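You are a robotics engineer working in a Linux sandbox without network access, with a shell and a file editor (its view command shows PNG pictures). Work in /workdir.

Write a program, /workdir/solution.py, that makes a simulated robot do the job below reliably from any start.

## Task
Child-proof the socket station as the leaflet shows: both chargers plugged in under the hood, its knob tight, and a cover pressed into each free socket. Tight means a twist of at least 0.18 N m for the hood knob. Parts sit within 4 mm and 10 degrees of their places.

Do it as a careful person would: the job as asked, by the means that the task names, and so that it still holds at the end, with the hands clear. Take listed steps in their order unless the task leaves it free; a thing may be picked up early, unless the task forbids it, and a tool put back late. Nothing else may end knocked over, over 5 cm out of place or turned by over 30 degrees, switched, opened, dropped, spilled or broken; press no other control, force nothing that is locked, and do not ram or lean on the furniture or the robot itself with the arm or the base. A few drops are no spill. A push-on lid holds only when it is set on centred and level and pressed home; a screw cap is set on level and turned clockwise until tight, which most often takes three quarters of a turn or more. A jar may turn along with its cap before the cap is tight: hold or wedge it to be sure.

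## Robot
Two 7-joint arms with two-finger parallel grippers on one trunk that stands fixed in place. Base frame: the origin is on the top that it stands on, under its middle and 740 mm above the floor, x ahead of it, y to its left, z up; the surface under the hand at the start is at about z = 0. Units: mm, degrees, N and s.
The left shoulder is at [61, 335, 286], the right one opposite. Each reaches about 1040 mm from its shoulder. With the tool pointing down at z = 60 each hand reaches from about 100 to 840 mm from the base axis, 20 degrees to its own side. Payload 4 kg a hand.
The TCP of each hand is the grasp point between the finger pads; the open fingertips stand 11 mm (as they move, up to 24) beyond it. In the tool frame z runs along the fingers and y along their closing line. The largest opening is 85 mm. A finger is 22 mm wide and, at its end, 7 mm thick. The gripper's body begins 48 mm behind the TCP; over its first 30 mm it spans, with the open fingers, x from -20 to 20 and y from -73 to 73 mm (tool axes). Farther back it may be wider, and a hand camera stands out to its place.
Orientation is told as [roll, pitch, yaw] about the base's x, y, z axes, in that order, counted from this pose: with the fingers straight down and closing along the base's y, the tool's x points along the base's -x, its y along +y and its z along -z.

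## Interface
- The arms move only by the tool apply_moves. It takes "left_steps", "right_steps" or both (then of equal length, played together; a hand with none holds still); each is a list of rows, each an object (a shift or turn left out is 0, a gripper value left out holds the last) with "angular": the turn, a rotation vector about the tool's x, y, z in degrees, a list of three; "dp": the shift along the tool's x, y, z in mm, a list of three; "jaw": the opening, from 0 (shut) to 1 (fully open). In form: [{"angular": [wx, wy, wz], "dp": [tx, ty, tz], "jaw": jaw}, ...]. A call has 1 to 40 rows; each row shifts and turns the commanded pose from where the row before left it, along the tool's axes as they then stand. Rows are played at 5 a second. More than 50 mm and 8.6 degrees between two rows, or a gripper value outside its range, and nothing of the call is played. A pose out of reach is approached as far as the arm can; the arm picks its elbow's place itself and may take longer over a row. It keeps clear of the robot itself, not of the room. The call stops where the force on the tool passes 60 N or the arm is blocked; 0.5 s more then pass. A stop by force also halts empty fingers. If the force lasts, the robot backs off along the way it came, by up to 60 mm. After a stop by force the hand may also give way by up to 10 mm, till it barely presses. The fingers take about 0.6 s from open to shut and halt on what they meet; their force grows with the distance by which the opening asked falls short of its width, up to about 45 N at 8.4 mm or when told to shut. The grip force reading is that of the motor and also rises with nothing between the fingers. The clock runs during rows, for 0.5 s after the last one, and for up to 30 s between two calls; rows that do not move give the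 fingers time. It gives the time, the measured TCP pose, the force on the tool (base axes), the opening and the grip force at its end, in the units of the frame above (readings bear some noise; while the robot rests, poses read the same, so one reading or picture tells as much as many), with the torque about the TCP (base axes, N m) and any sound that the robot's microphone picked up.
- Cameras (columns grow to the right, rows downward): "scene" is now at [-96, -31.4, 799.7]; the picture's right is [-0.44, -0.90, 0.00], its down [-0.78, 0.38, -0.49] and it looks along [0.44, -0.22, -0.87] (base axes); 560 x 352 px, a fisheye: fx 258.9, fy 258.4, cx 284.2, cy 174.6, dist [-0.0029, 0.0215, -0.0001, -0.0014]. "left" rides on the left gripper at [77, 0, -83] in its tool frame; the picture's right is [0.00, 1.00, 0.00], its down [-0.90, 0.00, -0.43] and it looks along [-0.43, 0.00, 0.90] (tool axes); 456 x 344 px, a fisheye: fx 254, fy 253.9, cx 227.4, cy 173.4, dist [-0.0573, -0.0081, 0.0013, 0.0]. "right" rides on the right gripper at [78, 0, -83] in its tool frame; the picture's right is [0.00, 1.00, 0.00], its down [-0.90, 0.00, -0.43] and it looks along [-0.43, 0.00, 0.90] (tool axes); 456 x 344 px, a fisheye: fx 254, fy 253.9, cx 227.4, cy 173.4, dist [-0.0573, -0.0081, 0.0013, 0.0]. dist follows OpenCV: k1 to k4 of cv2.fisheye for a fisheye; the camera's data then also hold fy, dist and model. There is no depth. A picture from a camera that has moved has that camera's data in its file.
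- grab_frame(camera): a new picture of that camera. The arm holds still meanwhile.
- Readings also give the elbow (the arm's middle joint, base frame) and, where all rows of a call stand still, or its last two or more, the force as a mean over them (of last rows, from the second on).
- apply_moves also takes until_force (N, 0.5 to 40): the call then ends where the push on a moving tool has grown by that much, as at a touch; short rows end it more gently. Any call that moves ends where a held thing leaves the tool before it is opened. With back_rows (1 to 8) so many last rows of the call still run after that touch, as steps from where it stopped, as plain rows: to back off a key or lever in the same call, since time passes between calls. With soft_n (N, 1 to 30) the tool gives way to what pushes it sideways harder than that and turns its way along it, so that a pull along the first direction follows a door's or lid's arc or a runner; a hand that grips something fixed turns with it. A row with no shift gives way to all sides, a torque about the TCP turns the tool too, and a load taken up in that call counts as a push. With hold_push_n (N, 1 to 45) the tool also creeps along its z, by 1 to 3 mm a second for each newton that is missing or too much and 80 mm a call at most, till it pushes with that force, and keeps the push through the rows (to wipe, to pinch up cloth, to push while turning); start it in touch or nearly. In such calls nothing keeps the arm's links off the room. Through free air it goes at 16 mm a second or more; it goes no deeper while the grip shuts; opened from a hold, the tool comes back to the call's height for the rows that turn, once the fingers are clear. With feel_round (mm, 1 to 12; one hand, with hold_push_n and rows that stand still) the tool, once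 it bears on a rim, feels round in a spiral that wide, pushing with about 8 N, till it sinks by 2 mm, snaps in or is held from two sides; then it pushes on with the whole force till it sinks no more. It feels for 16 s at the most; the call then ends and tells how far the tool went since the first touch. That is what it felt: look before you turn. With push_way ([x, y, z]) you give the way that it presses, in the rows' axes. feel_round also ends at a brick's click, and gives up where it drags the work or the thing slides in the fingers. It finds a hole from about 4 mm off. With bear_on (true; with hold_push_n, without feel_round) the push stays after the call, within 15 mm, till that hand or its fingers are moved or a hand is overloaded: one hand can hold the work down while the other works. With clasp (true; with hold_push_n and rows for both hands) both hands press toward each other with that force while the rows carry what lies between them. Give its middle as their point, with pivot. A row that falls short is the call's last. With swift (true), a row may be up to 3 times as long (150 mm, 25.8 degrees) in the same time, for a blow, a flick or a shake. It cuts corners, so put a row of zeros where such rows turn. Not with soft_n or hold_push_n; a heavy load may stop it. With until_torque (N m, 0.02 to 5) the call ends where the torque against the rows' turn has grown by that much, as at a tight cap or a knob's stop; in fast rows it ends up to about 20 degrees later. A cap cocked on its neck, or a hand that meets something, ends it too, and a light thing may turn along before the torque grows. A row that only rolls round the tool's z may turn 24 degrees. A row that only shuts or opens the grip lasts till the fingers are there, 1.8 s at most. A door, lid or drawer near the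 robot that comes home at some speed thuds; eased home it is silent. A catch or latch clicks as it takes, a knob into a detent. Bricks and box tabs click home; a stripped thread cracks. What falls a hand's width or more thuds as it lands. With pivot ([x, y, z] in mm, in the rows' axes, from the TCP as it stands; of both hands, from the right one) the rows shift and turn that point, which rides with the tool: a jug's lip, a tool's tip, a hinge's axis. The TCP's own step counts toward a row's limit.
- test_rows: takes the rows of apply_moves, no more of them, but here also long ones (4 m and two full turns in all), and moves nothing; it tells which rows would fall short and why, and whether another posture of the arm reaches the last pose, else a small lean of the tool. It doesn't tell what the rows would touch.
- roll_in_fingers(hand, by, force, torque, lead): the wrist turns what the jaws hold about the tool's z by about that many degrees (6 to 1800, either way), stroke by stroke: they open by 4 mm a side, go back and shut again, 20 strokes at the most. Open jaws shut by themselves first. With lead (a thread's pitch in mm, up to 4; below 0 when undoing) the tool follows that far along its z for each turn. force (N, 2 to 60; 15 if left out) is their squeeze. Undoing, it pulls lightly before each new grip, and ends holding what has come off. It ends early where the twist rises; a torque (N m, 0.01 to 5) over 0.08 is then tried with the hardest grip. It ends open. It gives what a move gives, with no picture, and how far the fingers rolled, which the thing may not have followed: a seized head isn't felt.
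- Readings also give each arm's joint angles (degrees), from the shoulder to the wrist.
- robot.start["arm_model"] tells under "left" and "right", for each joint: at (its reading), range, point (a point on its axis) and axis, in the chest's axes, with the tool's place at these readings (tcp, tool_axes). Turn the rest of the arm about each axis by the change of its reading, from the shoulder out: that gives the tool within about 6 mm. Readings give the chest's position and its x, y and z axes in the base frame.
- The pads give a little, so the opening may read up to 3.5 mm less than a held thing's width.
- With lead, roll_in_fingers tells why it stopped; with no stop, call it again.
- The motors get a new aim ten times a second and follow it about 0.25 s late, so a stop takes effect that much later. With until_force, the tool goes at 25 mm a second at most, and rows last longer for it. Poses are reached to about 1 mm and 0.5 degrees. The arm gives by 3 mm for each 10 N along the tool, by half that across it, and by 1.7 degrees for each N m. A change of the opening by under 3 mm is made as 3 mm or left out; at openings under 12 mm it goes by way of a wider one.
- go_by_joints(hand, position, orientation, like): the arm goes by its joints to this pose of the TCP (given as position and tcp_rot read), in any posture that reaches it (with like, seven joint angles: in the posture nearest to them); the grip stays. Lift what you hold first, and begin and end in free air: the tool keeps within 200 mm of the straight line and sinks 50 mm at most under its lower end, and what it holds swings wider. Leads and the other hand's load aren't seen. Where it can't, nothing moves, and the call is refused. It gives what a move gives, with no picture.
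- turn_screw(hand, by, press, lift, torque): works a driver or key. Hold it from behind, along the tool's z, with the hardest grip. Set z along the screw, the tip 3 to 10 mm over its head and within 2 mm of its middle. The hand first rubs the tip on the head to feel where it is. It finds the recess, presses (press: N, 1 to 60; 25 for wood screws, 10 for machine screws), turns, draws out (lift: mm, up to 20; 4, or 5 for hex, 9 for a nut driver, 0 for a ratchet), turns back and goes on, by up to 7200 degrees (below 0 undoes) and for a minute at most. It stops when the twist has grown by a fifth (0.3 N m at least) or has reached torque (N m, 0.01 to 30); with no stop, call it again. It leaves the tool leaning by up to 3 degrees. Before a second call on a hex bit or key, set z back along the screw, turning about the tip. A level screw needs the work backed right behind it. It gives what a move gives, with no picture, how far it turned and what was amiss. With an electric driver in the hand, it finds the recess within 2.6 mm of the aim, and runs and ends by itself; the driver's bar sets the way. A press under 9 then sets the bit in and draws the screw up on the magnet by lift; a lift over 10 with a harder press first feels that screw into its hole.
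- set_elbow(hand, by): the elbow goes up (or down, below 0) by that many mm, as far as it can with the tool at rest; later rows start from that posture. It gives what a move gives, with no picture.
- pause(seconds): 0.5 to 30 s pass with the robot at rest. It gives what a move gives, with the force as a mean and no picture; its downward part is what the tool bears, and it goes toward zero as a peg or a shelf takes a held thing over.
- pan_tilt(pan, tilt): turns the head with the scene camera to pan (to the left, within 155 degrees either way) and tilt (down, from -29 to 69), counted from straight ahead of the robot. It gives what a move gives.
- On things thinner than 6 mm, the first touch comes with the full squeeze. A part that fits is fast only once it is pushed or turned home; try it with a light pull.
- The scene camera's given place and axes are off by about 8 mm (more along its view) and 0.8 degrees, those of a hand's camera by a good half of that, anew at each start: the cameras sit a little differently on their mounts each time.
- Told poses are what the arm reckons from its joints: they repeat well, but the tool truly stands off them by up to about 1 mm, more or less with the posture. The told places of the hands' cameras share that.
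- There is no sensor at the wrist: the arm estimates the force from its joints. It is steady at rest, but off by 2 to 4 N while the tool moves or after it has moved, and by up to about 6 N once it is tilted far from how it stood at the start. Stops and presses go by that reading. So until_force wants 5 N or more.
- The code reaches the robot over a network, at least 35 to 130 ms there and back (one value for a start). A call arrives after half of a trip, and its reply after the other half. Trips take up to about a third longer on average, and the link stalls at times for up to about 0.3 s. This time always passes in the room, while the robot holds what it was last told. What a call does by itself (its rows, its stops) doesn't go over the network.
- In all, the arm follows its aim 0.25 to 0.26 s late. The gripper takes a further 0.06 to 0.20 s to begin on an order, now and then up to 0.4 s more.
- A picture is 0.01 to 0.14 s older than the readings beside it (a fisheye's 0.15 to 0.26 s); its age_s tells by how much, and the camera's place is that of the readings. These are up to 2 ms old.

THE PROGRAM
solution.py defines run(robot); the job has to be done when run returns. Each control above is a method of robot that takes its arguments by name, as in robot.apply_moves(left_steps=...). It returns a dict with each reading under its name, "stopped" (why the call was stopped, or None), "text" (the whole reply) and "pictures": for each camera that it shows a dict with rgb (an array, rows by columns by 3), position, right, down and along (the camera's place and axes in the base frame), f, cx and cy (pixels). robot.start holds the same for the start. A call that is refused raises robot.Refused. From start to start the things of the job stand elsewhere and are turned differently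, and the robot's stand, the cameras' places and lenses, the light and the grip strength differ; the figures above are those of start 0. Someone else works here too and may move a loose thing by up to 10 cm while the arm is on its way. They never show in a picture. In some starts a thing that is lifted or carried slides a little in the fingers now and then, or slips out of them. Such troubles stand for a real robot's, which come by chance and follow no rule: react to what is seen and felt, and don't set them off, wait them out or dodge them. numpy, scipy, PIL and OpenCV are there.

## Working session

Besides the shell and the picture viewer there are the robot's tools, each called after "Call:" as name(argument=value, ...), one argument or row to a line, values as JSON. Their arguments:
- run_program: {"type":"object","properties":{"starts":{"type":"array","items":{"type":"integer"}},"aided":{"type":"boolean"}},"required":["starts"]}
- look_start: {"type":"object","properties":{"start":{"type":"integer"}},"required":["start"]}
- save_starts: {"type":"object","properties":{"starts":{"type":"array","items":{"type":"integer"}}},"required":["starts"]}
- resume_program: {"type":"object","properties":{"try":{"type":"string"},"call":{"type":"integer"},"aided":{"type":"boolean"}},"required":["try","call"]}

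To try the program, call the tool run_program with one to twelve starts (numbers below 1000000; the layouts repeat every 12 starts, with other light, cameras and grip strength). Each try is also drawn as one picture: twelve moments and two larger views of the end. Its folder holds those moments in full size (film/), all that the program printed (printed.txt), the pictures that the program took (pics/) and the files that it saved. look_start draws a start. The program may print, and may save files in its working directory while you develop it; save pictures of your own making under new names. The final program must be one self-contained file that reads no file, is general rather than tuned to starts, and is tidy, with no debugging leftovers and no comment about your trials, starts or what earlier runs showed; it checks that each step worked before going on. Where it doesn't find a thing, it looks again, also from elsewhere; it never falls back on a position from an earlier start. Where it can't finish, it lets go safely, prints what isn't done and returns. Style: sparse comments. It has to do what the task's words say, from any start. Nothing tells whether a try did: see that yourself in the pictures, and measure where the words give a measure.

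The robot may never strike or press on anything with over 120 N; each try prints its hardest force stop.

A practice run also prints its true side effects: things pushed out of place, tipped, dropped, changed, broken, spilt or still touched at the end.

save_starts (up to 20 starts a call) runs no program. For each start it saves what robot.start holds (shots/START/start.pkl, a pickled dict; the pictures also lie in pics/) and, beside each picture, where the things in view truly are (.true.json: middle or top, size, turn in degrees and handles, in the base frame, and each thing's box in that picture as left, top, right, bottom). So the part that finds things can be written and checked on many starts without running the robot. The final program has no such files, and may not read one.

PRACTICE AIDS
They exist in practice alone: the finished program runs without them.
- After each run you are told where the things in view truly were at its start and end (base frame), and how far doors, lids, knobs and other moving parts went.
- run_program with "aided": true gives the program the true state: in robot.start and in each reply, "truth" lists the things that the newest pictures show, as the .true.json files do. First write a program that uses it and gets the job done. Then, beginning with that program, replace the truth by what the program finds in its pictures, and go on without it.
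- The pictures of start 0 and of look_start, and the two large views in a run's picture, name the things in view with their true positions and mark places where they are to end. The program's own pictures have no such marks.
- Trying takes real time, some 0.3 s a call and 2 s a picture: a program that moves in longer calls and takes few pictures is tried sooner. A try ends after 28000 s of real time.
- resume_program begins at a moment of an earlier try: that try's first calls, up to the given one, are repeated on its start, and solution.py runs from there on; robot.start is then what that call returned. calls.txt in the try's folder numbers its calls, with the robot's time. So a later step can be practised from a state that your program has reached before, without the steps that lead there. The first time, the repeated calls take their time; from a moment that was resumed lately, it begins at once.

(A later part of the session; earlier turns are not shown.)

```bash
cd /workdir; ls; wc -l src/*.py; cat src/a_geo.py src/b_view.py
```

```text
build.sh
dev
pics
runs
shots
solution.py
src
start0
  165 src/a_geo.py
  220 src/b_view.py
  226 src/c_find.py
  205 src/d_arm.py
  419 src/e_job.py
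  513 src/f_work.py
   91 src/z_debug.py
 1839 total
"""Child-proofs the socket station in the leaflet's order: chargers, covers, hood, knob."""
import itertools
from contextlib import suppress
from dataclasses import dataclass
from functools import cached_property

import cv2
import numpy as np
from scipy.ndimage import gaussian_filter
from scipy.optimize import least_squares, linear_sum_assignment
from scipy.spatial.transform import Rotation

# Lengths are in mm and angles in degrees. A pose is a 4x4 matrix in the base frame.
DOWN = np.diag([-1.0, 1.0, -1.0, 1.0])
FACE = 34.0
SLOT = 6.35
STUD_TOP = 62.0
THREAD = 5.8
EDGE_BLUR = 0.6
HAND_CAMERA = np.array([77.0, 0.0, -83.0])


def pose(p=(0, 0, 0), yaw=0.0, pitch=0.0, roll=0.0):
    T = np.eye(4)
    T[:3, :3] = Rotation.from_euler("xyz", [roll, pitch, yaw], degrees=True).as_matrix()
    T[:3, 3] = p
    return T


def twist(x):
    T = np.eye(4)
    T[:3, :3] = Rotation.from_rotvec(x[3:], degrees=True).as_matrix()
    T[:3, 3] = x[:3]
    return T


def inv(T):
    return np.linalg.inv(T)


def apply(T, points):
    return np.atleast_2d(points) @ np.swapaxes(T[..., :3, :3], -1, -2) + T[..., None, :3, 3]


def shifted(T, shift):
    T = T.copy()
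    T[..., :3, 3] += shift
    return T


def raised(T, height):
    return shifted(T, [0, 0, height])


def yaw_of(T):
    return np.degrees(np.arctan2(T[1, 0], T[0, 0]))


def turn_between(A, B):
    return Rotation.from_matrix(A[:3, :3].T @ B[:3, :3]).as_rotvec(degrees=True)


def apart(A, B):
    return np.linalg.norm(A[:2, 3] - B[:2, 3])


def wrap(angle, period=360):
    return (angle + period / 2) % period - period / 2


def norm(v):
    return np.linalg.norm(v, axis=-1)


def unit(v):
    return v / norm(v)[..., None]


def frame(y, z, p=(0, 0, 0)):
    """The pose with that y axis and with its z axis as near to z as can be."""
    T, x = pose(p), unit(np.cross(y, z))
    T[:3, :3] = np.c_[x, y, np.cross(x, y)]
    return T


@dataclass(frozen=True, eq=False)
class Shape:
    """A rounded box with its origin in the middle of its foot. Blades are spaced along its x.
    `profile` lists (height, inset) where its edges are bevelled; `marks` are holes in an end."""
    name: str
    size: tuple
    corner: float = 0.0
    profile: tuple = ()
    blades: float = 0.0
    marks: tuple = ()

    @property
    def round(self):
        return self.corner == self.size[0] / 2

    @property
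    def middle(self):
        return np.array([0, 0, self.size[2] / 2])

    def ring(self, z, inset=0.0):
        radius = max(self.corner - inset, 0)
        a = np.radians(np.linspace(0, 90, 10 if self.round else 4))
        quarter = np.array(self.size[:2]) / 2 - inset - radius + radius * np.c_[np.cos(a), np.sin(a)]
        xy = np.vstack([quarter * s for s in ((1, 1), (-1, 1), (-1, -1), (1, -1))])
        return np.c_[xy, np.full(len(xy), z)]

    @cached_property
    def corners(self):
        return np.vstack([self.ring(*level) for level in self.profile or ((0,), (self.size[2],))])

    @cached_property
    def prongs(self):
        """The corners of each blade."""
        box = np.array(list(itertools.product((-0.75, 0.75), (-3.15, 3.15), (0, -self.blades))))
        return [box + [x, 0, 0] for x in (SLOT, -SLOT) if self.blades]

    def distance(self, local):
        q = np.abs(local - self.middle) - np.array(self.size) / 2
        flat = q[..., :2] + self.corner
        side = norm(np.maximum(flat, 0)) + np.minimum(flat.max(-1), 0) - self.corner
        q = np.stack([side, q[..., 2]], -1)
        return norm(np.maximum(q, 0)) + np.minimum(q.max(-1), 0)


COVER = Shape("cover", (33, 33, 12), 16.5, ((0, 0), (9.5, 0), (12, 3)), 15)
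CHARGER = Shape("charger", (36, 34, 38), 4, ((0, 4), (1.2, 1.2), (4, 0), (34, 0), (36.8, 1.2), (38, 4)), 15,
                ((-3, 0, 38), (3, 0, 38)))
PORT = Shape("port", (13, 3.5, 38))
HOOD = Shape("hood", (112, 54, 50), 3, ((0, 0), (47, 0), (49.1, 0.9), (50, 3)), 0,
             ((-33, 0, 50), (0, 0, 50), (33, 0, 50)))
KNOB = Shape("knob", (30, 30, 18), 15, ((0, 0), (17, 0), (18, 1)), 0, ((0, 0, 0),))
RAIL = Shape("rail", (44, 230, 22))
BLOCK = Shape("block", (120, 136, FACE), 6)
POST = Shape("post", (11, 11, STUD_TOP), 5.5)
LEAFLET = Shape("leaflet", (10, 430, 300))
COLUMN = Shape("column", (130, 130, 900), 65)
TABLE = Shape("table", (4000, 4000, 100))


@dataclass(eq=False)
class Thing:
    """`state` is "glimpsed" while its pose is rough, and "fallen" if it may lie anyhow."""
    shape: Shape
    T: np.ndarray
    state: str = "standing"

    @property
    def centre(self):
        return apply(self.T, self.shape.middle)[0]

    def distance(self, points):
        return self.shape.distance((points - self.T[:3, 3]) @ self.T[:3, :3])


class Trouble(Exception):
    """A step did not work; it can be tried again after a new look."""


class Blocked(Trouble):
    """The arm cannot take that pose."""


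class View:
    """A fisheye picture with its camera's pose. A hand's camera is tied to the `tool` pose as it
    reads, and `mount` corrects how it sits there."""

    def __init__(self, picture, tool=None, mount=np.eye(4)):
        self.rgb = picture["rgb"].astype(np.float32)
        self.grey = self.rgb.mean(2)
        self.lab = cv2.cvtColor(cv2.GaussianBlur(self.rgb, (0, 0), 0.8) / 255, cv2.COLOR_RGB2Lab)
        u, _, vt = np.linalg.svd(np.array([picture[k] for k in ("right", "down", "along")], float).T)
        self.told = pose(picture["position"] if tool is None else apply(tool, HAND_CAMERA)[0])
        self.told[:3, :3] = u @ vt
        self.focal = np.array([picture["f"], picture["fy"]])
        self.centre = np.array([picture["cx"], picture["cy"]])
        self.dist = np.r_[picture["dist"][::-1], 1]
        self.hidden = np.zeros(self.grey.shape, np.float32)
        self.correct(mount)

    def correct(self, mount):
        T = self.told @ mount
        self.eye, self.axes = T[:3, 3], T[:3, :3]
        return self

    def project(self, points):
        q = (np.asarray(points, float) - self.eye) @ self.axes
        r = norm(q[..., :2]) + 1e-9
        t = np.arctan2(r, q[..., 2])
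        return q[..., :2] * (t * np.polyval(self.dist, t * t) / r)[..., None] * self.focal + self.centre

    def ray(self, pixels):
        m = (np.asarray(pixels, float) - self.centre) / self.focal
        t = d = norm(m) + 1e-9
        for _ in range(12):
            t = d / np.polyval(self.dist, t * t)
        return np.concatenate([m * (np.sin(t) / d)[..., None], np.cos(t)[..., None]], -1) @ self.axes.T

    def at(self, pixels, z):
        ray = self.ray(pixels)
        return self.eye + ray * ((z - self.eye[2]) / np.minimum(ray[..., 2], -0.02))[..., None]

    def inside(self, pixels, margin=3):
        return ((pixels > margin) & (pixels < np.array(self.rgb.shape[1::-1]) - 1 - margin)).all(-1)

    def shows(self, pixels):
        return self.inside(pixels) & (self.sample(self.hidden, pixels[None])[0] < 0.5)

    def sample(self, image, pixels):
        pixels = pixels.astype(np.float32)
        return cv2.remap(image, pixels[..., 0], pixels[..., 1], cv2.INTER_LINEAR)

    def flat(self, image, T, half, step):
        """The image as it lies on the xy plane of T, with each cell's place."""
        x, y = grid(half, step)
        places = apply(T, np.stack([x, y, 0 * x], -1))
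        return self.sample(image, self.project(places)), places

    def likeness(self, shape):
        """How much each pixel has the shape's colour; over 1 counts as a match."""
        light, a, b = np.moveaxis(self.lab, -1, 0)
        if shape is COVER:
            return (a - 0.6 * np.maximum(b, 0)) / 9.5
        if shape is HOOD:
            return np.minimum(-a - 0.4 * b, -2 * a) / 9
        if shape is KNOB:
            return np.minimum(b / (light + 16) / 0.42, (b - 1.5 * a) / 12)
        if shape is RAIL:
            warmth = np.clip(4 * (a + b), 0, 255).astype(np.uint8)
            return (warmth - cv2.medianBlur(warmth, 161).astype(np.float32)) / 32
        if shape is CHARGER:
            table, cool = np.percentile(light, 40), self.coolness()
            dark = np.minimum((table - light) / (0.25 * table), 1.5 + cool)
            return np.min([np.maximum(cool, dark), 1 + (table + 14 - light) / 8, 2 - self.likeness(HOOD)], 0)
        return (cv2.GaussianBlur(b, (0, 0), 5) - b) / 6

    def coolness(self):
        """Over 1 where a pixel lacks the brown of the table."""
        red, green, blue = np.moveaxis(cv2.GaussianBlur(self.rgb, (0, 0), 1), -1, 0)
        warmth = (red - blue) / (red + green + blue + 30)
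        cool, warm = np.percentile(warmth, (10, 65))
        return 2 * (warm - warmth) / max(warm - cool, 0.03)

    def hide(self, things):
        """Marks the pixels that these things fill as telling nothing."""
        mask = np.zeros(self.grey.shape, np.uint8)
        for thing in things:
            if unit(thing.centre - self.eye) @ self.axes[:, 2] > 0.3:
                cv2.fillPoly(mask, [outline(self, thing.shape, thing.T)[1].round().astype(np.int32)], 1)
        self.hidden = cv2.dilate(mask, np.ones((5, 5))).astype(np.float32)
        return self


def grid(half, step):
    return np.meshgrid(*[np.arange(-round(h / step), round(h / step) + 1) * step for h in half], indexing="ij")


def patch(x, y, centre, half):
    return ((abs(x - centre[0]) <= half[0]) & (abs(y - centre[1]) <= half[1])).astype(np.float32)


def correlate(flat, template, faint):
    """Normalised correlation, in which contrast fainter than `faint` counts for little."""
    template = (template - template.mean()).astype(np.float32)
    even = np.full_like(template, 1 / template.size)
    flat = flat - flat.mean()
    spread = cv2.matchTemplate(flat * flat, even, cv2.TM_CCORR) - cv2.matchTemplate(flat, even, cv2.TM_CCORR) ** 2
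    scale = template.std() * template.size * np.sqrt(np.maximum(spread, 0) + faint ** 2)
    return cv2.matchTemplate(flat, template, cv2.TM_CCORR) / scale


def match(view, image, T, reach, template, step, faint, yaws=(0,), count=1, spacing=0):
    """The best places and turns of a flat template round T, as (score, pose)."""
    edge = np.array(template.shape) // 2
    hits = []
    for yaw in yaws:
        turned = T @ pose(yaw=yaw)
        flat, places = view.flat(image, turned, reach + edge * step, step)
        score = correlate(flat, template, faint)
        places = places[edge[0]:, edge[1]:][:score.shape[0], :score.shape[1]]
        for _ in range(count):
            i, k = np.unravel_index(score.argmax(), score.shape)
            found = turned.copy()
            found[:3, 3] = places[i, k]
            if 0 < i < score.shape[0] - 1 and 0 < k < score.shape[1] - 1:
                found = found @ pose([step * summit(*score[i - 1:i + 2, k]), step * summit(*score[i, k - 1:k + 2]), 0])
                hits.append((score[i, k], found))
            score[norm(places - places[i, k]) <= spacing] = -1
    best = []
    for score, found in sorted(hits, key=lambda hit: -hit[0]):
        if len(best) < count and all(apart(found, other) > spacing for _, other in best):
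            best.append((score, found))
    return best


def summit(before, peak, after):
    return np.clip((after - before) / (2 * (2 * peak - before - after) + 1e-9), -0.5, 0.5)


def outline(view, shape, T):
    """Points on the shape's silhouette in its own frame, their pixels and the outward normals."""
    corners = shape.corners
    rays = apply(T, corners) - view.eye
    axis = rays.mean(0)
    plane = rays @ np.linalg.svd(axis[None])[2][1:].T / (rays @ axis)[:, None] * norm(axis) ** 2
    hull = corners[cv2.convexHull(plane.astype(np.float32), returnPoints=False)[:, 0]]
    hull = np.vstack([hull, hull[:1]])
    run = np.r_[0, np.cumsum(norm(np.diff(view.project(apply(T, hull)), axis=0)))]
    stops = np.linspace(0, run[-1], int(np.clip(run[-1] / 2, 24, 200)), endpoint=False)
    points = np.stack([np.interp(stops, run, hull[:, i]) for i in range(3)], -1)
    pixels = view.project(apply(T, points))
    along = np.roll(pixels, -1, 0) - np.roll(pixels, 1, 0)
    normals = along[:, ::-1] * [1, -1] / (norm(along)[:, None] + 1e-9)
    return points, pixels, normals * np.sign((normals * (pixels - pixels.mean(0))).sum())


def edge_offsets(view, image, pixels, normals, reach):
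    """How far along each normal the strongest edge lies, and its strength."""
    steps = np.arange(-reach - 1.5, reach + 1.6, 0.5)
    profile = view.sample(image, pixels[:, None] + steps[None, :, None] * normals[:, None])
    change = profile[:, :-4] - profile[:, 4:]
    change = norm(change) if change.ndim == 3 else change
    peak = (change[:, 1:-1] >= change[:, :-2]) & (change[:, 1:-1] > change[:, 2:])
    merit = peak * change[:, 1:-1] * (1 - 0.5 * (steps[3:-3] / reach) ** 2)
    best, rows = merit.argmax(1) + 1, np.arange(len(pixels))
    offsets = steps[best + 2] + 0.5 * summit(change[rows, best - 1], change[rows, best], change[rows, best + 1])
    return offsets, np.where((merit.max(1) > 0) & view.shows(pixels), change[rows, best], 0)


def find_port(view, T, reach, yaws=(0,)):
    """The blue port on the top of a charger at about T, as the charger's pose."""
    x, y = grid((8, 5), 0.5)
    template = cv2.GaussianBlur(patch(x, y, (0, 0), (5.5, 1.3)), (0, 0), 1.5)
    top = pose([0, 0, CHARGER.size[2]])
    hits = match(view, -view.lab[..., 2], T @ top, reach, template, 0.5, 0.7, yaws)
    return hits[0][1] @ inv(top) if hits and hits[0][0] > 0.7 else None


def port_marks(view, T, reach):
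    found, top = find_port(view, T, reach), [0, 0, CHARGER.size[2]]
    if found is None:
        return []
    normals = np.tile(np.eye(2), (20, 1))
    return [(view, np.tile(top, (40, 1)), view.project(apply(found, top)), normals, np.ones(40, bool), 0)]


def fit(views, shape, T, slack, reaches=(8, 5, 3, 2, 2), axes=None):
    """Moves T till the silhouette lies on the pictures' edges. `slack` is the doubt in the three
    shifts and three turns about the shape's middle, along `axes`. Gives the pose and the share
    of the outline that lies on an edge."""
    about = np.eye(4) if axes is None else axes.copy()
    about[:3, 3] = apply(T, shape.middle)[0]
    slack, back = np.array(slack, float), inv(about)
    x, now = np.zeros(7), T
    for reach in reaches:
        seen, total = [], 0
        for view in views:
            points, pixels, normals = outline(view, shape, now)
            total += max(view.shows(pixels).sum(), 0.6 * len(pixels))
            if reach > 2 and shape is not CHARGER:
                image, least = np.clip(view.likeness(shape), 0, 1.6), 0.25
            else:
                image, least = view.rgb, 10
            offsets, strength = edge_offsets(view, image, pixels, normals, reach)
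            seen.append((view, points, pixels + offsets[:, None] * normals, normals, strength > least, EDGE_BLUR))
            if shape is CHARGER:
                marks = port_marks(view, now, reach + 2)
                seen, total = seen + marks, total + 40 * len(marks)

        def misses(x):
            moved = about @ twist(x[:6] * slack) @ back @ T
            return np.concatenate([((v.project(apply(moved, p)) - goal) * n).sum(1)[ok] + blur * x[6]
                                   for v, p, goal, n, ok, blur in seen])

        for scale in (reach / 2, reach / 3, reach / 4):
            r = misses(x)
            J = np.stack([(misses(x + 1e-3 * e) - r) * 1e3 for e in np.eye(7)], 1)
            weighted = J.T / (1 + (r / scale) ** 2) / 4
            x = x - np.linalg.solve(weighted @ J + np.eye(7), weighted @ r + x)
        now = about @ twist(x[:6] * slack) @ back @ T
    return now, (abs(misses(x)) < 1).sum() / total
```

```bash
cd /workdir; cat src/e_job.py
```

```text
@dataclass(frozen=True)
class Grip:
    """How a part is taken: the pads' middle line crosses its axis at `level`, and their lowest
    corner stays `gap` over its foot."""
    width: float
    opening: float
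    level: float
    gap: float
    turns: tuple


ANY_TURN = tuple(range(0, 360, 15))
GRIPS = {COVER: Grip(33, 45, 6, 1.9, ANY_TURN), CHARGER: Grip(34, 43, 24, 13, (0, 180)),
         HOOD: Grip(54, 70, 39, 30, (0, 180)), KNOB: Grip(30, 44, 10, 4.5, ANY_TURN)}
TILTS = (0, 6, -6, 12, -12, 18, -18, 24, -24, 32, -32, 40, -40)
KNOB_TORQUE = 0.28


def grips_on(shape):
    """All tool poses for taking a part, in the part's frame, with a cost for their tilt."""
    grip, poses, costs = GRIPS[shape], [], []
    for turn, tilt in itertools.product(grip.turns, TILTS):
        a, aside = np.radians(tilt), np.clip(tilt / 3, -6, 6) * shape.round
        reach = (grip.level - grip.gap - 11 * abs(np.sin(a)) + aside * np.sin(a)) / np.cos(a)
        poses.append(pose([0, 0, grip.level], turn, tilt) @ pose([-aside, 0, fingertip(grip.width) - reach]) @ DOWN)
        costs.append((tilt / 8) ** 2)
    return np.array(poses), np.array(costs)


def holds_on(thing):
    """Tool poses, in the part's frame, that take it from above as it lies, with a cost for their tilt."""
    shape, grip, R = thing.shape, GRIPS[thing.shape], thing.T[:3, :3]
    lines = [R @ pose(yaw=turn)[:3, 1] for turn in grip.turns]
    lines += [side * R[:, 2 if shape is HOOD else 0] for side in (1, -1) if not shape.round]
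    poses, costs = [], []
    for line, tilt, aside in itertools.product(lines, (0, 15, -15, 30, -30), (-36, 36) if shape is HOOD else (0,)):
        if abs(line[2]) < 0.9:
            point = frame(line, [0, 0, -1], thing.centre + aside * R[:, 0])
            poses.append(inv(thing.T) @ point @ pose(pitch=tilt) @ pose([0, 0, 4 - fingertip(grip.width)]))
            costs.append((tilt / 10) ** 2)
    return np.array(poses), np.array(costs)


def take_over_costs(shape, hold):
    """The cost of each proper grip on a part that the other hand has at `hold`."""
    grips, costs = grips_on(shape)
    gap = np.min([hands_gap(hold, grips @ pose([0, 0, -back]), GRIPS[shape].opening) for back in (0, 25)], 0)
    return np.where(gap > 2, costs + beyond(-gap, -18, 2), np.inf)


class Search:
    """The odds, for each offset and turn of a held part, that this is where it goes in."""

    def __init__(self, spread, swing):
        steps = np.arange(-7, 7.1, 0.5)
        self.cells = np.stack(np.meshgrid(steps, steps, np.arange(-90, 90), indexing="ij"), -1)
        self.odds = ((1 + (norm(self.cells[..., :2]) / spread) ** 2 / 4) ** -3
                     * (1 + (self.cells[..., 2] / swing) ** 2 / 3) ** -2)

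    def best(self):
        return self.cells.reshape(-1, 3)[gaussian_filter(self.odds, 1.5, mode="constant").argmax()]

    def rule_out(self, probe, dipped):
        """Takes in a miss; `dipped` tells that the blades did find the slots' bevels."""
        turn = abs(self.cells[..., 2] - probe[2])
        off = norm(self.cells[..., :2] - probe[:2]) + SLOT * np.sin(np.radians(turn))
        bevel = np.clip((2.2 - off) / 1.2, 0, 1)
        self.odds *= 0.04 + (bevel * np.clip((turn - 1.5) / 2, 0.1, 1) if dipped else 1 - bevel)


@dataclass(eq=False)
class Seat:
    """Where a part belongs, in the frame of a block's face."""
    shape: Shape
    block: int
    local: np.ndarray
    filled: bool = False


class Station:
    """What is known of the table, and the looking that keeps it up to date."""

    def __init__(self, robot):
        self.robot = robot
        self.arms = [Arm(robot, "left"), Arm(robot, "right")]
        self.fixed = [Thing(TABLE, pose([0, 0, -100])), Thing(COLUMN, pose())]
        self.fixed += [Thing(COLUMN, pose([*arm.shoulder[:2], 0])) for arm in self.arms]
        self.leaflet, self.head_error = None, np.zeros(3)
        self.faces, self.pitches = [], [0, 0]
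        self.seats, self.loose, self.rails, self.doubted, self.unseen = [], [], [], [], []
        self.setbacks, self.rng = 0, np.random.default_rng(0)

    def place_of(self, seat, arm=None):
        return (arm.faces if arm else self.faces)[seat.block] @ seat.local

    def obstacles(self, skip=None):
        things = self.fixed + self.unseen + self.loose + self.rails
        things += [Thing(BLOCK, raised(T, -FACE)) for T in self.faces]
        things += [Thing(seat.shape, self.place_of(seat)) for seat in self.seats if seat.filled]
        return [thing for thing in things + [self.leaflet] if thing and thing is not skip]

    def gaps(self, poses, balls, skip=None):
        """The gap between the hand at each pose and each obstacle."""
        centres = apply(poses, balls[:, :3])
        return np.stack([(t.distance(centres) - balls[:, 3]).min(-1) for t in self.obstacles(skip)], -1)

    def effort(self, arm, poses, opening, rise=0, skip=None):
        """The cost of working at each pose and coming down to it from `rise` over it."""
        gaps = self.gaps(poses, hand_spheres(opening), skip)
        crowding = np.where(gaps.min(-1) > 0.5, beyond(-gaps, -12, 4).sum(-1), np.inf)
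        return np.maximum(arm.strain(poses), arm.strain(raised(poses, rise))) + crowding

    def travel(self, arm, goal):
        self.make_way(arm)
        self.cross(arm, goal)

    def cross(self, arm, goal):
        """Up and away from the arms' columns as far as is needed, across, and down to the goal."""
        def lifted(T, level, room):
            columns = np.array([t.T[:2, 3] for t in self.fixed if t.shape is COLUMN]) - T[:2, 3]
            ahead = max([x + np.sqrt(room ** 2 - y ** 2) for x, y in columns if np.hypot(x, y) < room], default=0)
            options = [shifted(T, [ahead, 0, h]) for h in np.arange(max(level - T[2, 3], 0), -1, -20)]
            return next((U for U in options if np.isfinite(arm.strain(U))), T)

        best = None
        for room, level in itertools.product((0, 190, 240), (0, 130, 160, 190, 230, 280, 340)):
            first, last = lifted(arm.aim, level, room), lifted(goal, level, room)
            stops = [first] + arm.route(first, last)
            path = np.vstack([np.linspace(arm.aim, first, 8), arm.sweep(stops), np.linspace(last, goal, 8)])
            gaps = self.gaps(path, arm.spheres())
            spare = (gaps - np.minimum(np.minimum(gaps[0], gaps[-1]) - 4, 18)).min()
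            if best is None or spare > best[0]:
                best = spare, stops
            if spare >= 0:
                break
        spare, stops = best
        if spare < -12:
            raise Blocked("there is no free way")
        if not np.allclose(stops[0], arm.aim):
            arm.slide(stops[0], 35)
        for T in stops[1:]:
            arm.swing(T)
        if not np.allclose(stops[-1], goal):
            arm.slide(goal, 35)

    def make_way(self, arm):
        for other in self.arms:
            if other is not arm:
                self.park(other)
        if arm.parked:
            arm.swing(self.ready(arm))
            arm.parked = False

    @staticmethod
    def ready(arm):
        return pose([290, 30 * arm.side, 300], 120 * arm.side) @ DOWN

    def park(self, arm):
        if arm.parked:
            return
        if arm.aim[2, 3] < 270:
            self.cross(arm, self.ready(arm))
        self.stow(arm)

    def park_both(self):
        for arm in self.arms:
            self.park(arm)

    @staticmethod
    def stow(arm):
        arm.swing(pose([430, 420 * arm.side, 500], 180) @ DOWN)
        arm.parked = True

    def viewpoints(self, arm, point, distance, pitches=(0, 12, 25)):
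        """Tool poses that have the point in the free part of the picture, with their cost."""
        sight = pose([-77, 0, 83], pitch=-20) @ pose([0, 0, -distance])
        poses = np.array([pose(point, yaw, pitch) @ pose(-sight[:3, 3]) @ DOWN
                          for yaw in ANY_TURN for pitch in pitches])
        return poses, self.effort(arm, poses, 85) + self.glare(poses)

    @staticmethod
    def glare(poses):
        """A cost for looking away from the robot, where tops mirror the light."""
        return np.maximum(-poses[..., 0, 0], 0) ** 2

    def go_to_one(self, arm, poses, costs):
        """Goes to the cheapest of the poses that the arm can get to, and gives its index.
        Setbacks make it vary its choice."""
        for i in np.argsort(costs + self.rng.random(len(costs)) * min(self.setbacks, 6))[:8]:
            if np.isfinite(costs[i]):
                with suppress(Blocked):
                    self.travel(arm, poses[i])
                    return i
        raise Blocked(f"the {arm.name} hand cannot get to where it is needed")

    def better_arm(self, choices, unpark):
        """The arm that has the cheaper of the poses that `choices` gives, with these and their costs."""
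        arm, poses, costs = min([(arm, *choices(arm)) for arm in self.arms],
                                key=lambda option: option[2].min() + unpark * option[0].parked)
        self.make_way(arm)
        return arm, poses, costs

    def look_from(self, arm, poses, costs):
        self.go_to_one(arm, poses, costs)
        return arm.look()

    def look_at(self, point, distance=260):
        arm, poses, costs = self.better_arm(lambda arm: self.viewpoints(arm, point, distance, (12, 25)), 2)
        if arm.read("width") < 80:
            arm.jaw(85)
        return self.look_from(arm, poses, costs)

    def scene(self, pan=0, tilt=62):
        self.park_both()
        self.robot.pan_tilt(pan=pan, tilt=tilt)
        self.robot.pause(seconds=0.5)
        view = View(self.robot.grab_frame(camera="scene")["pictures"]["scene"])
        view.eye = view.eye + self.head_error
        return view

    def in_area(self, view, point):
        """Whether a find lies between the arms and is no picture on the leaflet."""
        if not (-60 < point[0] < 620 and abs(point[1]) < 550):
            return False
        return not self.leaflet or self.leaflet.distance(np.linspace(view.eye, point, 200)).min() > 8

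    def known(self, shape, loose=False):
        things = [Thing(shape, self.place_of(seat)) for seat in self.seats if seat.filled and seat.shape is shape]
        return things + [t for t in self.loose if loose and t.shape is shape and t.state != "glimpsed"]

    def blobs(self, view, shape):
        look, foot = PORT if shape is CHARGER else shape, RAIL.size[2] * bool(shape.blades)
        return [T for T in find_blobs(view.hide(self.known(shape)), look, foot) if self.in_area(view, T[:3, 3])]

    def glimpse(self, view):
        return [Thing(shape, T, "glimpsed") for shape in (COVER, HOOD, KNOB) for T in self.blobs(view, shape)]

    def find_station(self):
        """Finds the blocks, calibrates both hand cameras on their slots, and lays out the seats."""
        for pan, tilt in ((0, 62), (0, 48), (-20, 55), (20, 55)):
            view = self.scene(pan, tilt)
            rough = find_blocks(view)
            if rough:
                break
        else:
            raise Trouble("the socket station is not in sight")
        self.faces = list(rough)
        self.leaflet = find_leaflet(view, rough)
        self.loose = self.glimpse(view)
        self.unseen = [Thing(Shape("unseen", (120, 136, STUD_TOP + 5)), T) for T in rough]
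        for arm, block in zip(self.arms, (1, 0)):
            self.calibrate(arm, block)
            self.measure_block(arm, 1 - block)
        self.unseen = []
        self.head_error = np.mean([(T - U)[:3, 3] for T, U in zip(self.faces, rough)], 0)
        for thing in self.loose + [self.leaflet] * bool(self.leaflet):
            thing.T = shifted(thing.T, self.head_error)
        self.lay_out_seats()

    def lay_out_seats(self):
        main = int(np.argmax(self.pitches))
        outward = np.sign(apply(inv(self.faces[main]), self.faces[1 - main][:3, 3])[0, 1] * -1)
        post = pose([0, outward * self.pitches[main], 0])
        self.fixed.append(Thing(POST, self.faces[main] @ post))
        for block, pitch in enumerate(self.pitches):
            for x, y in socket_spots(pitch):
                shape = CHARGER if block == main and y * outward > 0 else COVER
                self.seats.append(Seat(shape, block, pose([x, y, 0])))
        self.seats += [Seat(HOOD, main, post), Seat(KNOB, main, raised(post, HOOD.size[2]))]

    def calibrate(self, arm, block):
        poses, costs = self.viewpoints(arm, self.faces[block][:3, 3], 230, (0, 25))
        spins, tilted = arm.joints_for(poses)[:, 6], np.arange(len(poses)) % 2
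        sightings = []
        for i, spin in enumerate((-130, -65, 0, 65, 130, 95, 30, -30, -95)):
            view = self.look_from(arm, poses, costs + ((spins - spin) / 10) ** 2 + 50 * (tilted != i % 2))
            mount = max((pose([0, 0, ahead]) for ahead in range(-28, 29, 7)),
                        key=lambda mount: find_face(view.correct(mount), self.faces[block])[0])
            score, face, pitch = find_face(view.correct(mount), self.faces[block])
            slots = find_slots(view, face, pitch, 3.5) if score > 0.4 else []
            print("   face", round(score, 2), face[:2, 3], pitch, len(slots))  #D
            if len(slots) >= 5:
                self.faces[block], self.pitches[block] = face, pitch
                sightings.append((view, *map(np.array, zip(*slots))))
            if len(sightings) >= 5:
                mount, face, miss = solve_mount(sightings, self.faces[block])
                print("   mount", desc(mount), desc(face), miss)  #D
                if miss < 0.4:
                    arm.mount = mount
                    arm.faces[block] = self.faces[block] = face
                    return
        raise Trouble(f"the {arm.name} camera could not be checked on the sockets")

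    def measure_block(self, arm, block):
        poses, costs = self.viewpoints(arm, self.faces[block][:3, 3], 220)
        for _ in range(4):
            view = self.look_from(arm, poses, costs)
            costs = costs + 20 * (norm(poses[:, :3, 0] - arm.aim[:3, 0]) < 0.7)
            score, face, pitch = find_face(view, self.faces[block])
            face[:3, :3] = face[:3, :3] if not self.pitches[block] else self.faces[block][:3, :3]
            face, count = refine_face(view, face, pitch, free=not self.pitches[block])
            print("   block", round(score, 2), desc(face), pitch, count)  #D
            if score > 0.4 and count >= 5:
                arm.faces[block] = face
                if not self.pitches[block]:
                    self.faces[block] = face
                return
        raise Trouble("a socket block could not be measured")

    def stand(self, view, shape, T):
        """The exact pose of a part that rests at about T, if it does."""
        if shape is CHARGER and T[2, 2] > 0.99:
            T = find_port(view, T, 5, range(-20, 21, 5))
            if T is None:
                return None
        T, support = fit([view], shape, T, (8, 8, 0, 0, 0, 0 if shape.round else 6),
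                         (3, 2, 2) if shape is CHARGER else (8, 5, 3, 2, 2))
        print("   stand", shape.name, desc(T), round(support, 2), truth_of(shape, T))  #D
        return T if support > (0.4 if shape is CHARGER else 0.55) else None

    def rail_under(self, view, T):
        rail = find_rail(view, T)
        if rail is not None:
            self.rails = [r for r in self.rails if apart(r.T, rail) > 150] + [Thing(RAIL, rail)]
        return rail

    @staticmethod
    def rides(rail, T):
        return rail is not None and (abs(apply(inv(rail), T[:3, 3])[0, :2]) < [12, 125]).all()

    def take_stock(self, view):
        """Enters every loose part that a hand's picture shows well."""
        rail = None
        for shape in (COVER, CHARGER, HOOD, KNOB):
            for T in self.blobs(view, shape):
                T = self.stand(view, shape, T) if norm(T[:3, 3] - view.eye) < 380 else None
                if T is None or any(t.shape is shape and apart(t.T, T) < 20 for t in self.doubted):
                    continue
                if shape.blades:
                    if not self.rides(rail, T):
                        rail = self.rail_under(view, T)
                    if not self.rides(rail, T):
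                        continue
                    if shape.round:
                        T = pose(T[:3, 3], yaw_of(rail))
                self.loose = [t for t in self.loose if t.shape is not shape or shape.blades and apart(t.T, T) > 30]
                self.loose.append(Thing(shape, T))

    def missing(self, shape):
        return sum(seat.shape is shape for seat in self.seats) - len(self.known(shape, True))

    def survey(self, shape, last_seen=None):
        """Looks the table over anew for the parts of this shape."""
        view = self.scene()
        self.leaflet = find_leaflet(view, self.faces) or self.leaflet
        self.loose = [t for t in self.loose if t.shape is CHARGER and shape is not CHARGER] + self.glimpse(view)
        spots = [t.centre for t in self.loose if t.shape is COVER and shape.blades]
        while spots:
            group = [p for p in spots if norm(p - spots[0]) < 190]
            spots = [p for p in spots if norm(p - spots[0]) >= 190]
            self.take_stock(self.look_at(np.mean(group, 0)))
        spots = [t.centre for t in self.loose if t.shape is shape and t.state == "glimpsed"]
        spots += [np.r_[last_seen[:2], 20]] if last_seen is not None else []
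        spots += [np.array([x, y, 20]) for x in (300, 130, 440) for y in (220, -60, -340)]
        tried = []
        for spot in spots:
            if self.missing(shape) > 0:
                self.hunt(shape, spot, tried)
        self.loose = [t for t in self.loose if t.shape is not shape or t.state != "glimpsed"]
        print("   loose", [(t.shape.name, t.state[0], t.T[:2, 3].round().tolist()) for t in self.loose])  #D

    def hunt(self, shape, spot, tried):
        """Looks round the spot for a part that is missing."""
        with suppress(Blocked):
            view = self.look_at(spot, 280)
            if shape.blades:
                self.take_stock(view)
            finds = find_strays(view.hide(self.known(shape, True)), shape, spot)
            for point in [self.resting_point(view, p, shape) for p in finds if self.in_area(view, p)][:3]:
                if self.missing(shape) > 0 and all(norm(point - other) > 25 for other in tried):
                    tried.append(point)
                    self.study(shape, point)

    def resting_point(self, view, point, shape):
        """About where a part is that shows in the direction of the point."""
        ray = unit(point - view.eye)
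        line = view.eye + np.arange(50, 1500, 3)[:, None] * ray
        solid = np.min([t.distance(line) for t in self.obstacles() if t.shape in (TABLE, BLOCK, RAIL)], 0) < 0
        return line[solid.argmax()] + ray * 0.6 * shape.size[2] / ray[2]

    def in_front(self, point, sight):
        """The things that may hide a part at that point from a camera in the direction `sight`."""
        return [t for t in self.obstacles() if t.shape not in (TABLE, COLUMN, LEAFLET) and t.state != "glimpsed"
                and 0 < t.distance(point + sight) < t.distance(point) < 120]

    def study(self, shape, point):
        """Looks at a find from several sides and enters it as it lies."""
        options = [(arm, *self.viewpoints(arm, point, 140 + shape.size[0], (-35, -27, -18, -5))) for arm in self.arms]
        arm, poses, costs = min(options, key=lambda o: np.sort(np.minimum(o[2], 50))[:40].sum() + 60 * o[0].parked)
        sights = unit(apply(poses, HAND_CAMERA)[:, 0] - point)
        line = point + sights[:, None] * np.arange(25, 150, 8)[:, None]
        hidden = np.min([t.distance(line) for t in self.obstacles() if t.state != "glimpsed"], 0).min(1)
        costs = costs + 40 * (sights[:, 2] - 0.55) + beyond(-hidden, -0.4 * shape.size[1], 4)
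        self.make_way(arm)
        arm.jaw(85)
        views = []
        for _ in range(4):
            i = self.go_to_one(arm, poses, costs)
            views.append(arm.look().hide(self.in_front(point, sights[i]) + self.known(shape, True)))
            costs = costs + 80 * np.maximum(unit(sights[:, :2]) @ unit(sights[i, :2]) - 0.2, 0) ** 2
        T, support = find_fallen(views, shape, point)
        thing = Thing(shape, T, "fallen")
        print("   study", shape.name, "pic", STATE["pics"], point, desc(T), round(support, 2), truth_of(shape, T))  #D
        room = min(t.distance(thing.centre) for t in self.obstacles() if t.state != "glimpsed")
        if support > 0.4 and room > 3:
            self.loose = [t for t in self.loose if t.shape is not shape or t.state != "glimpsed" or apart(t.T, T) > 40]
            self.loose.append(thing)
```

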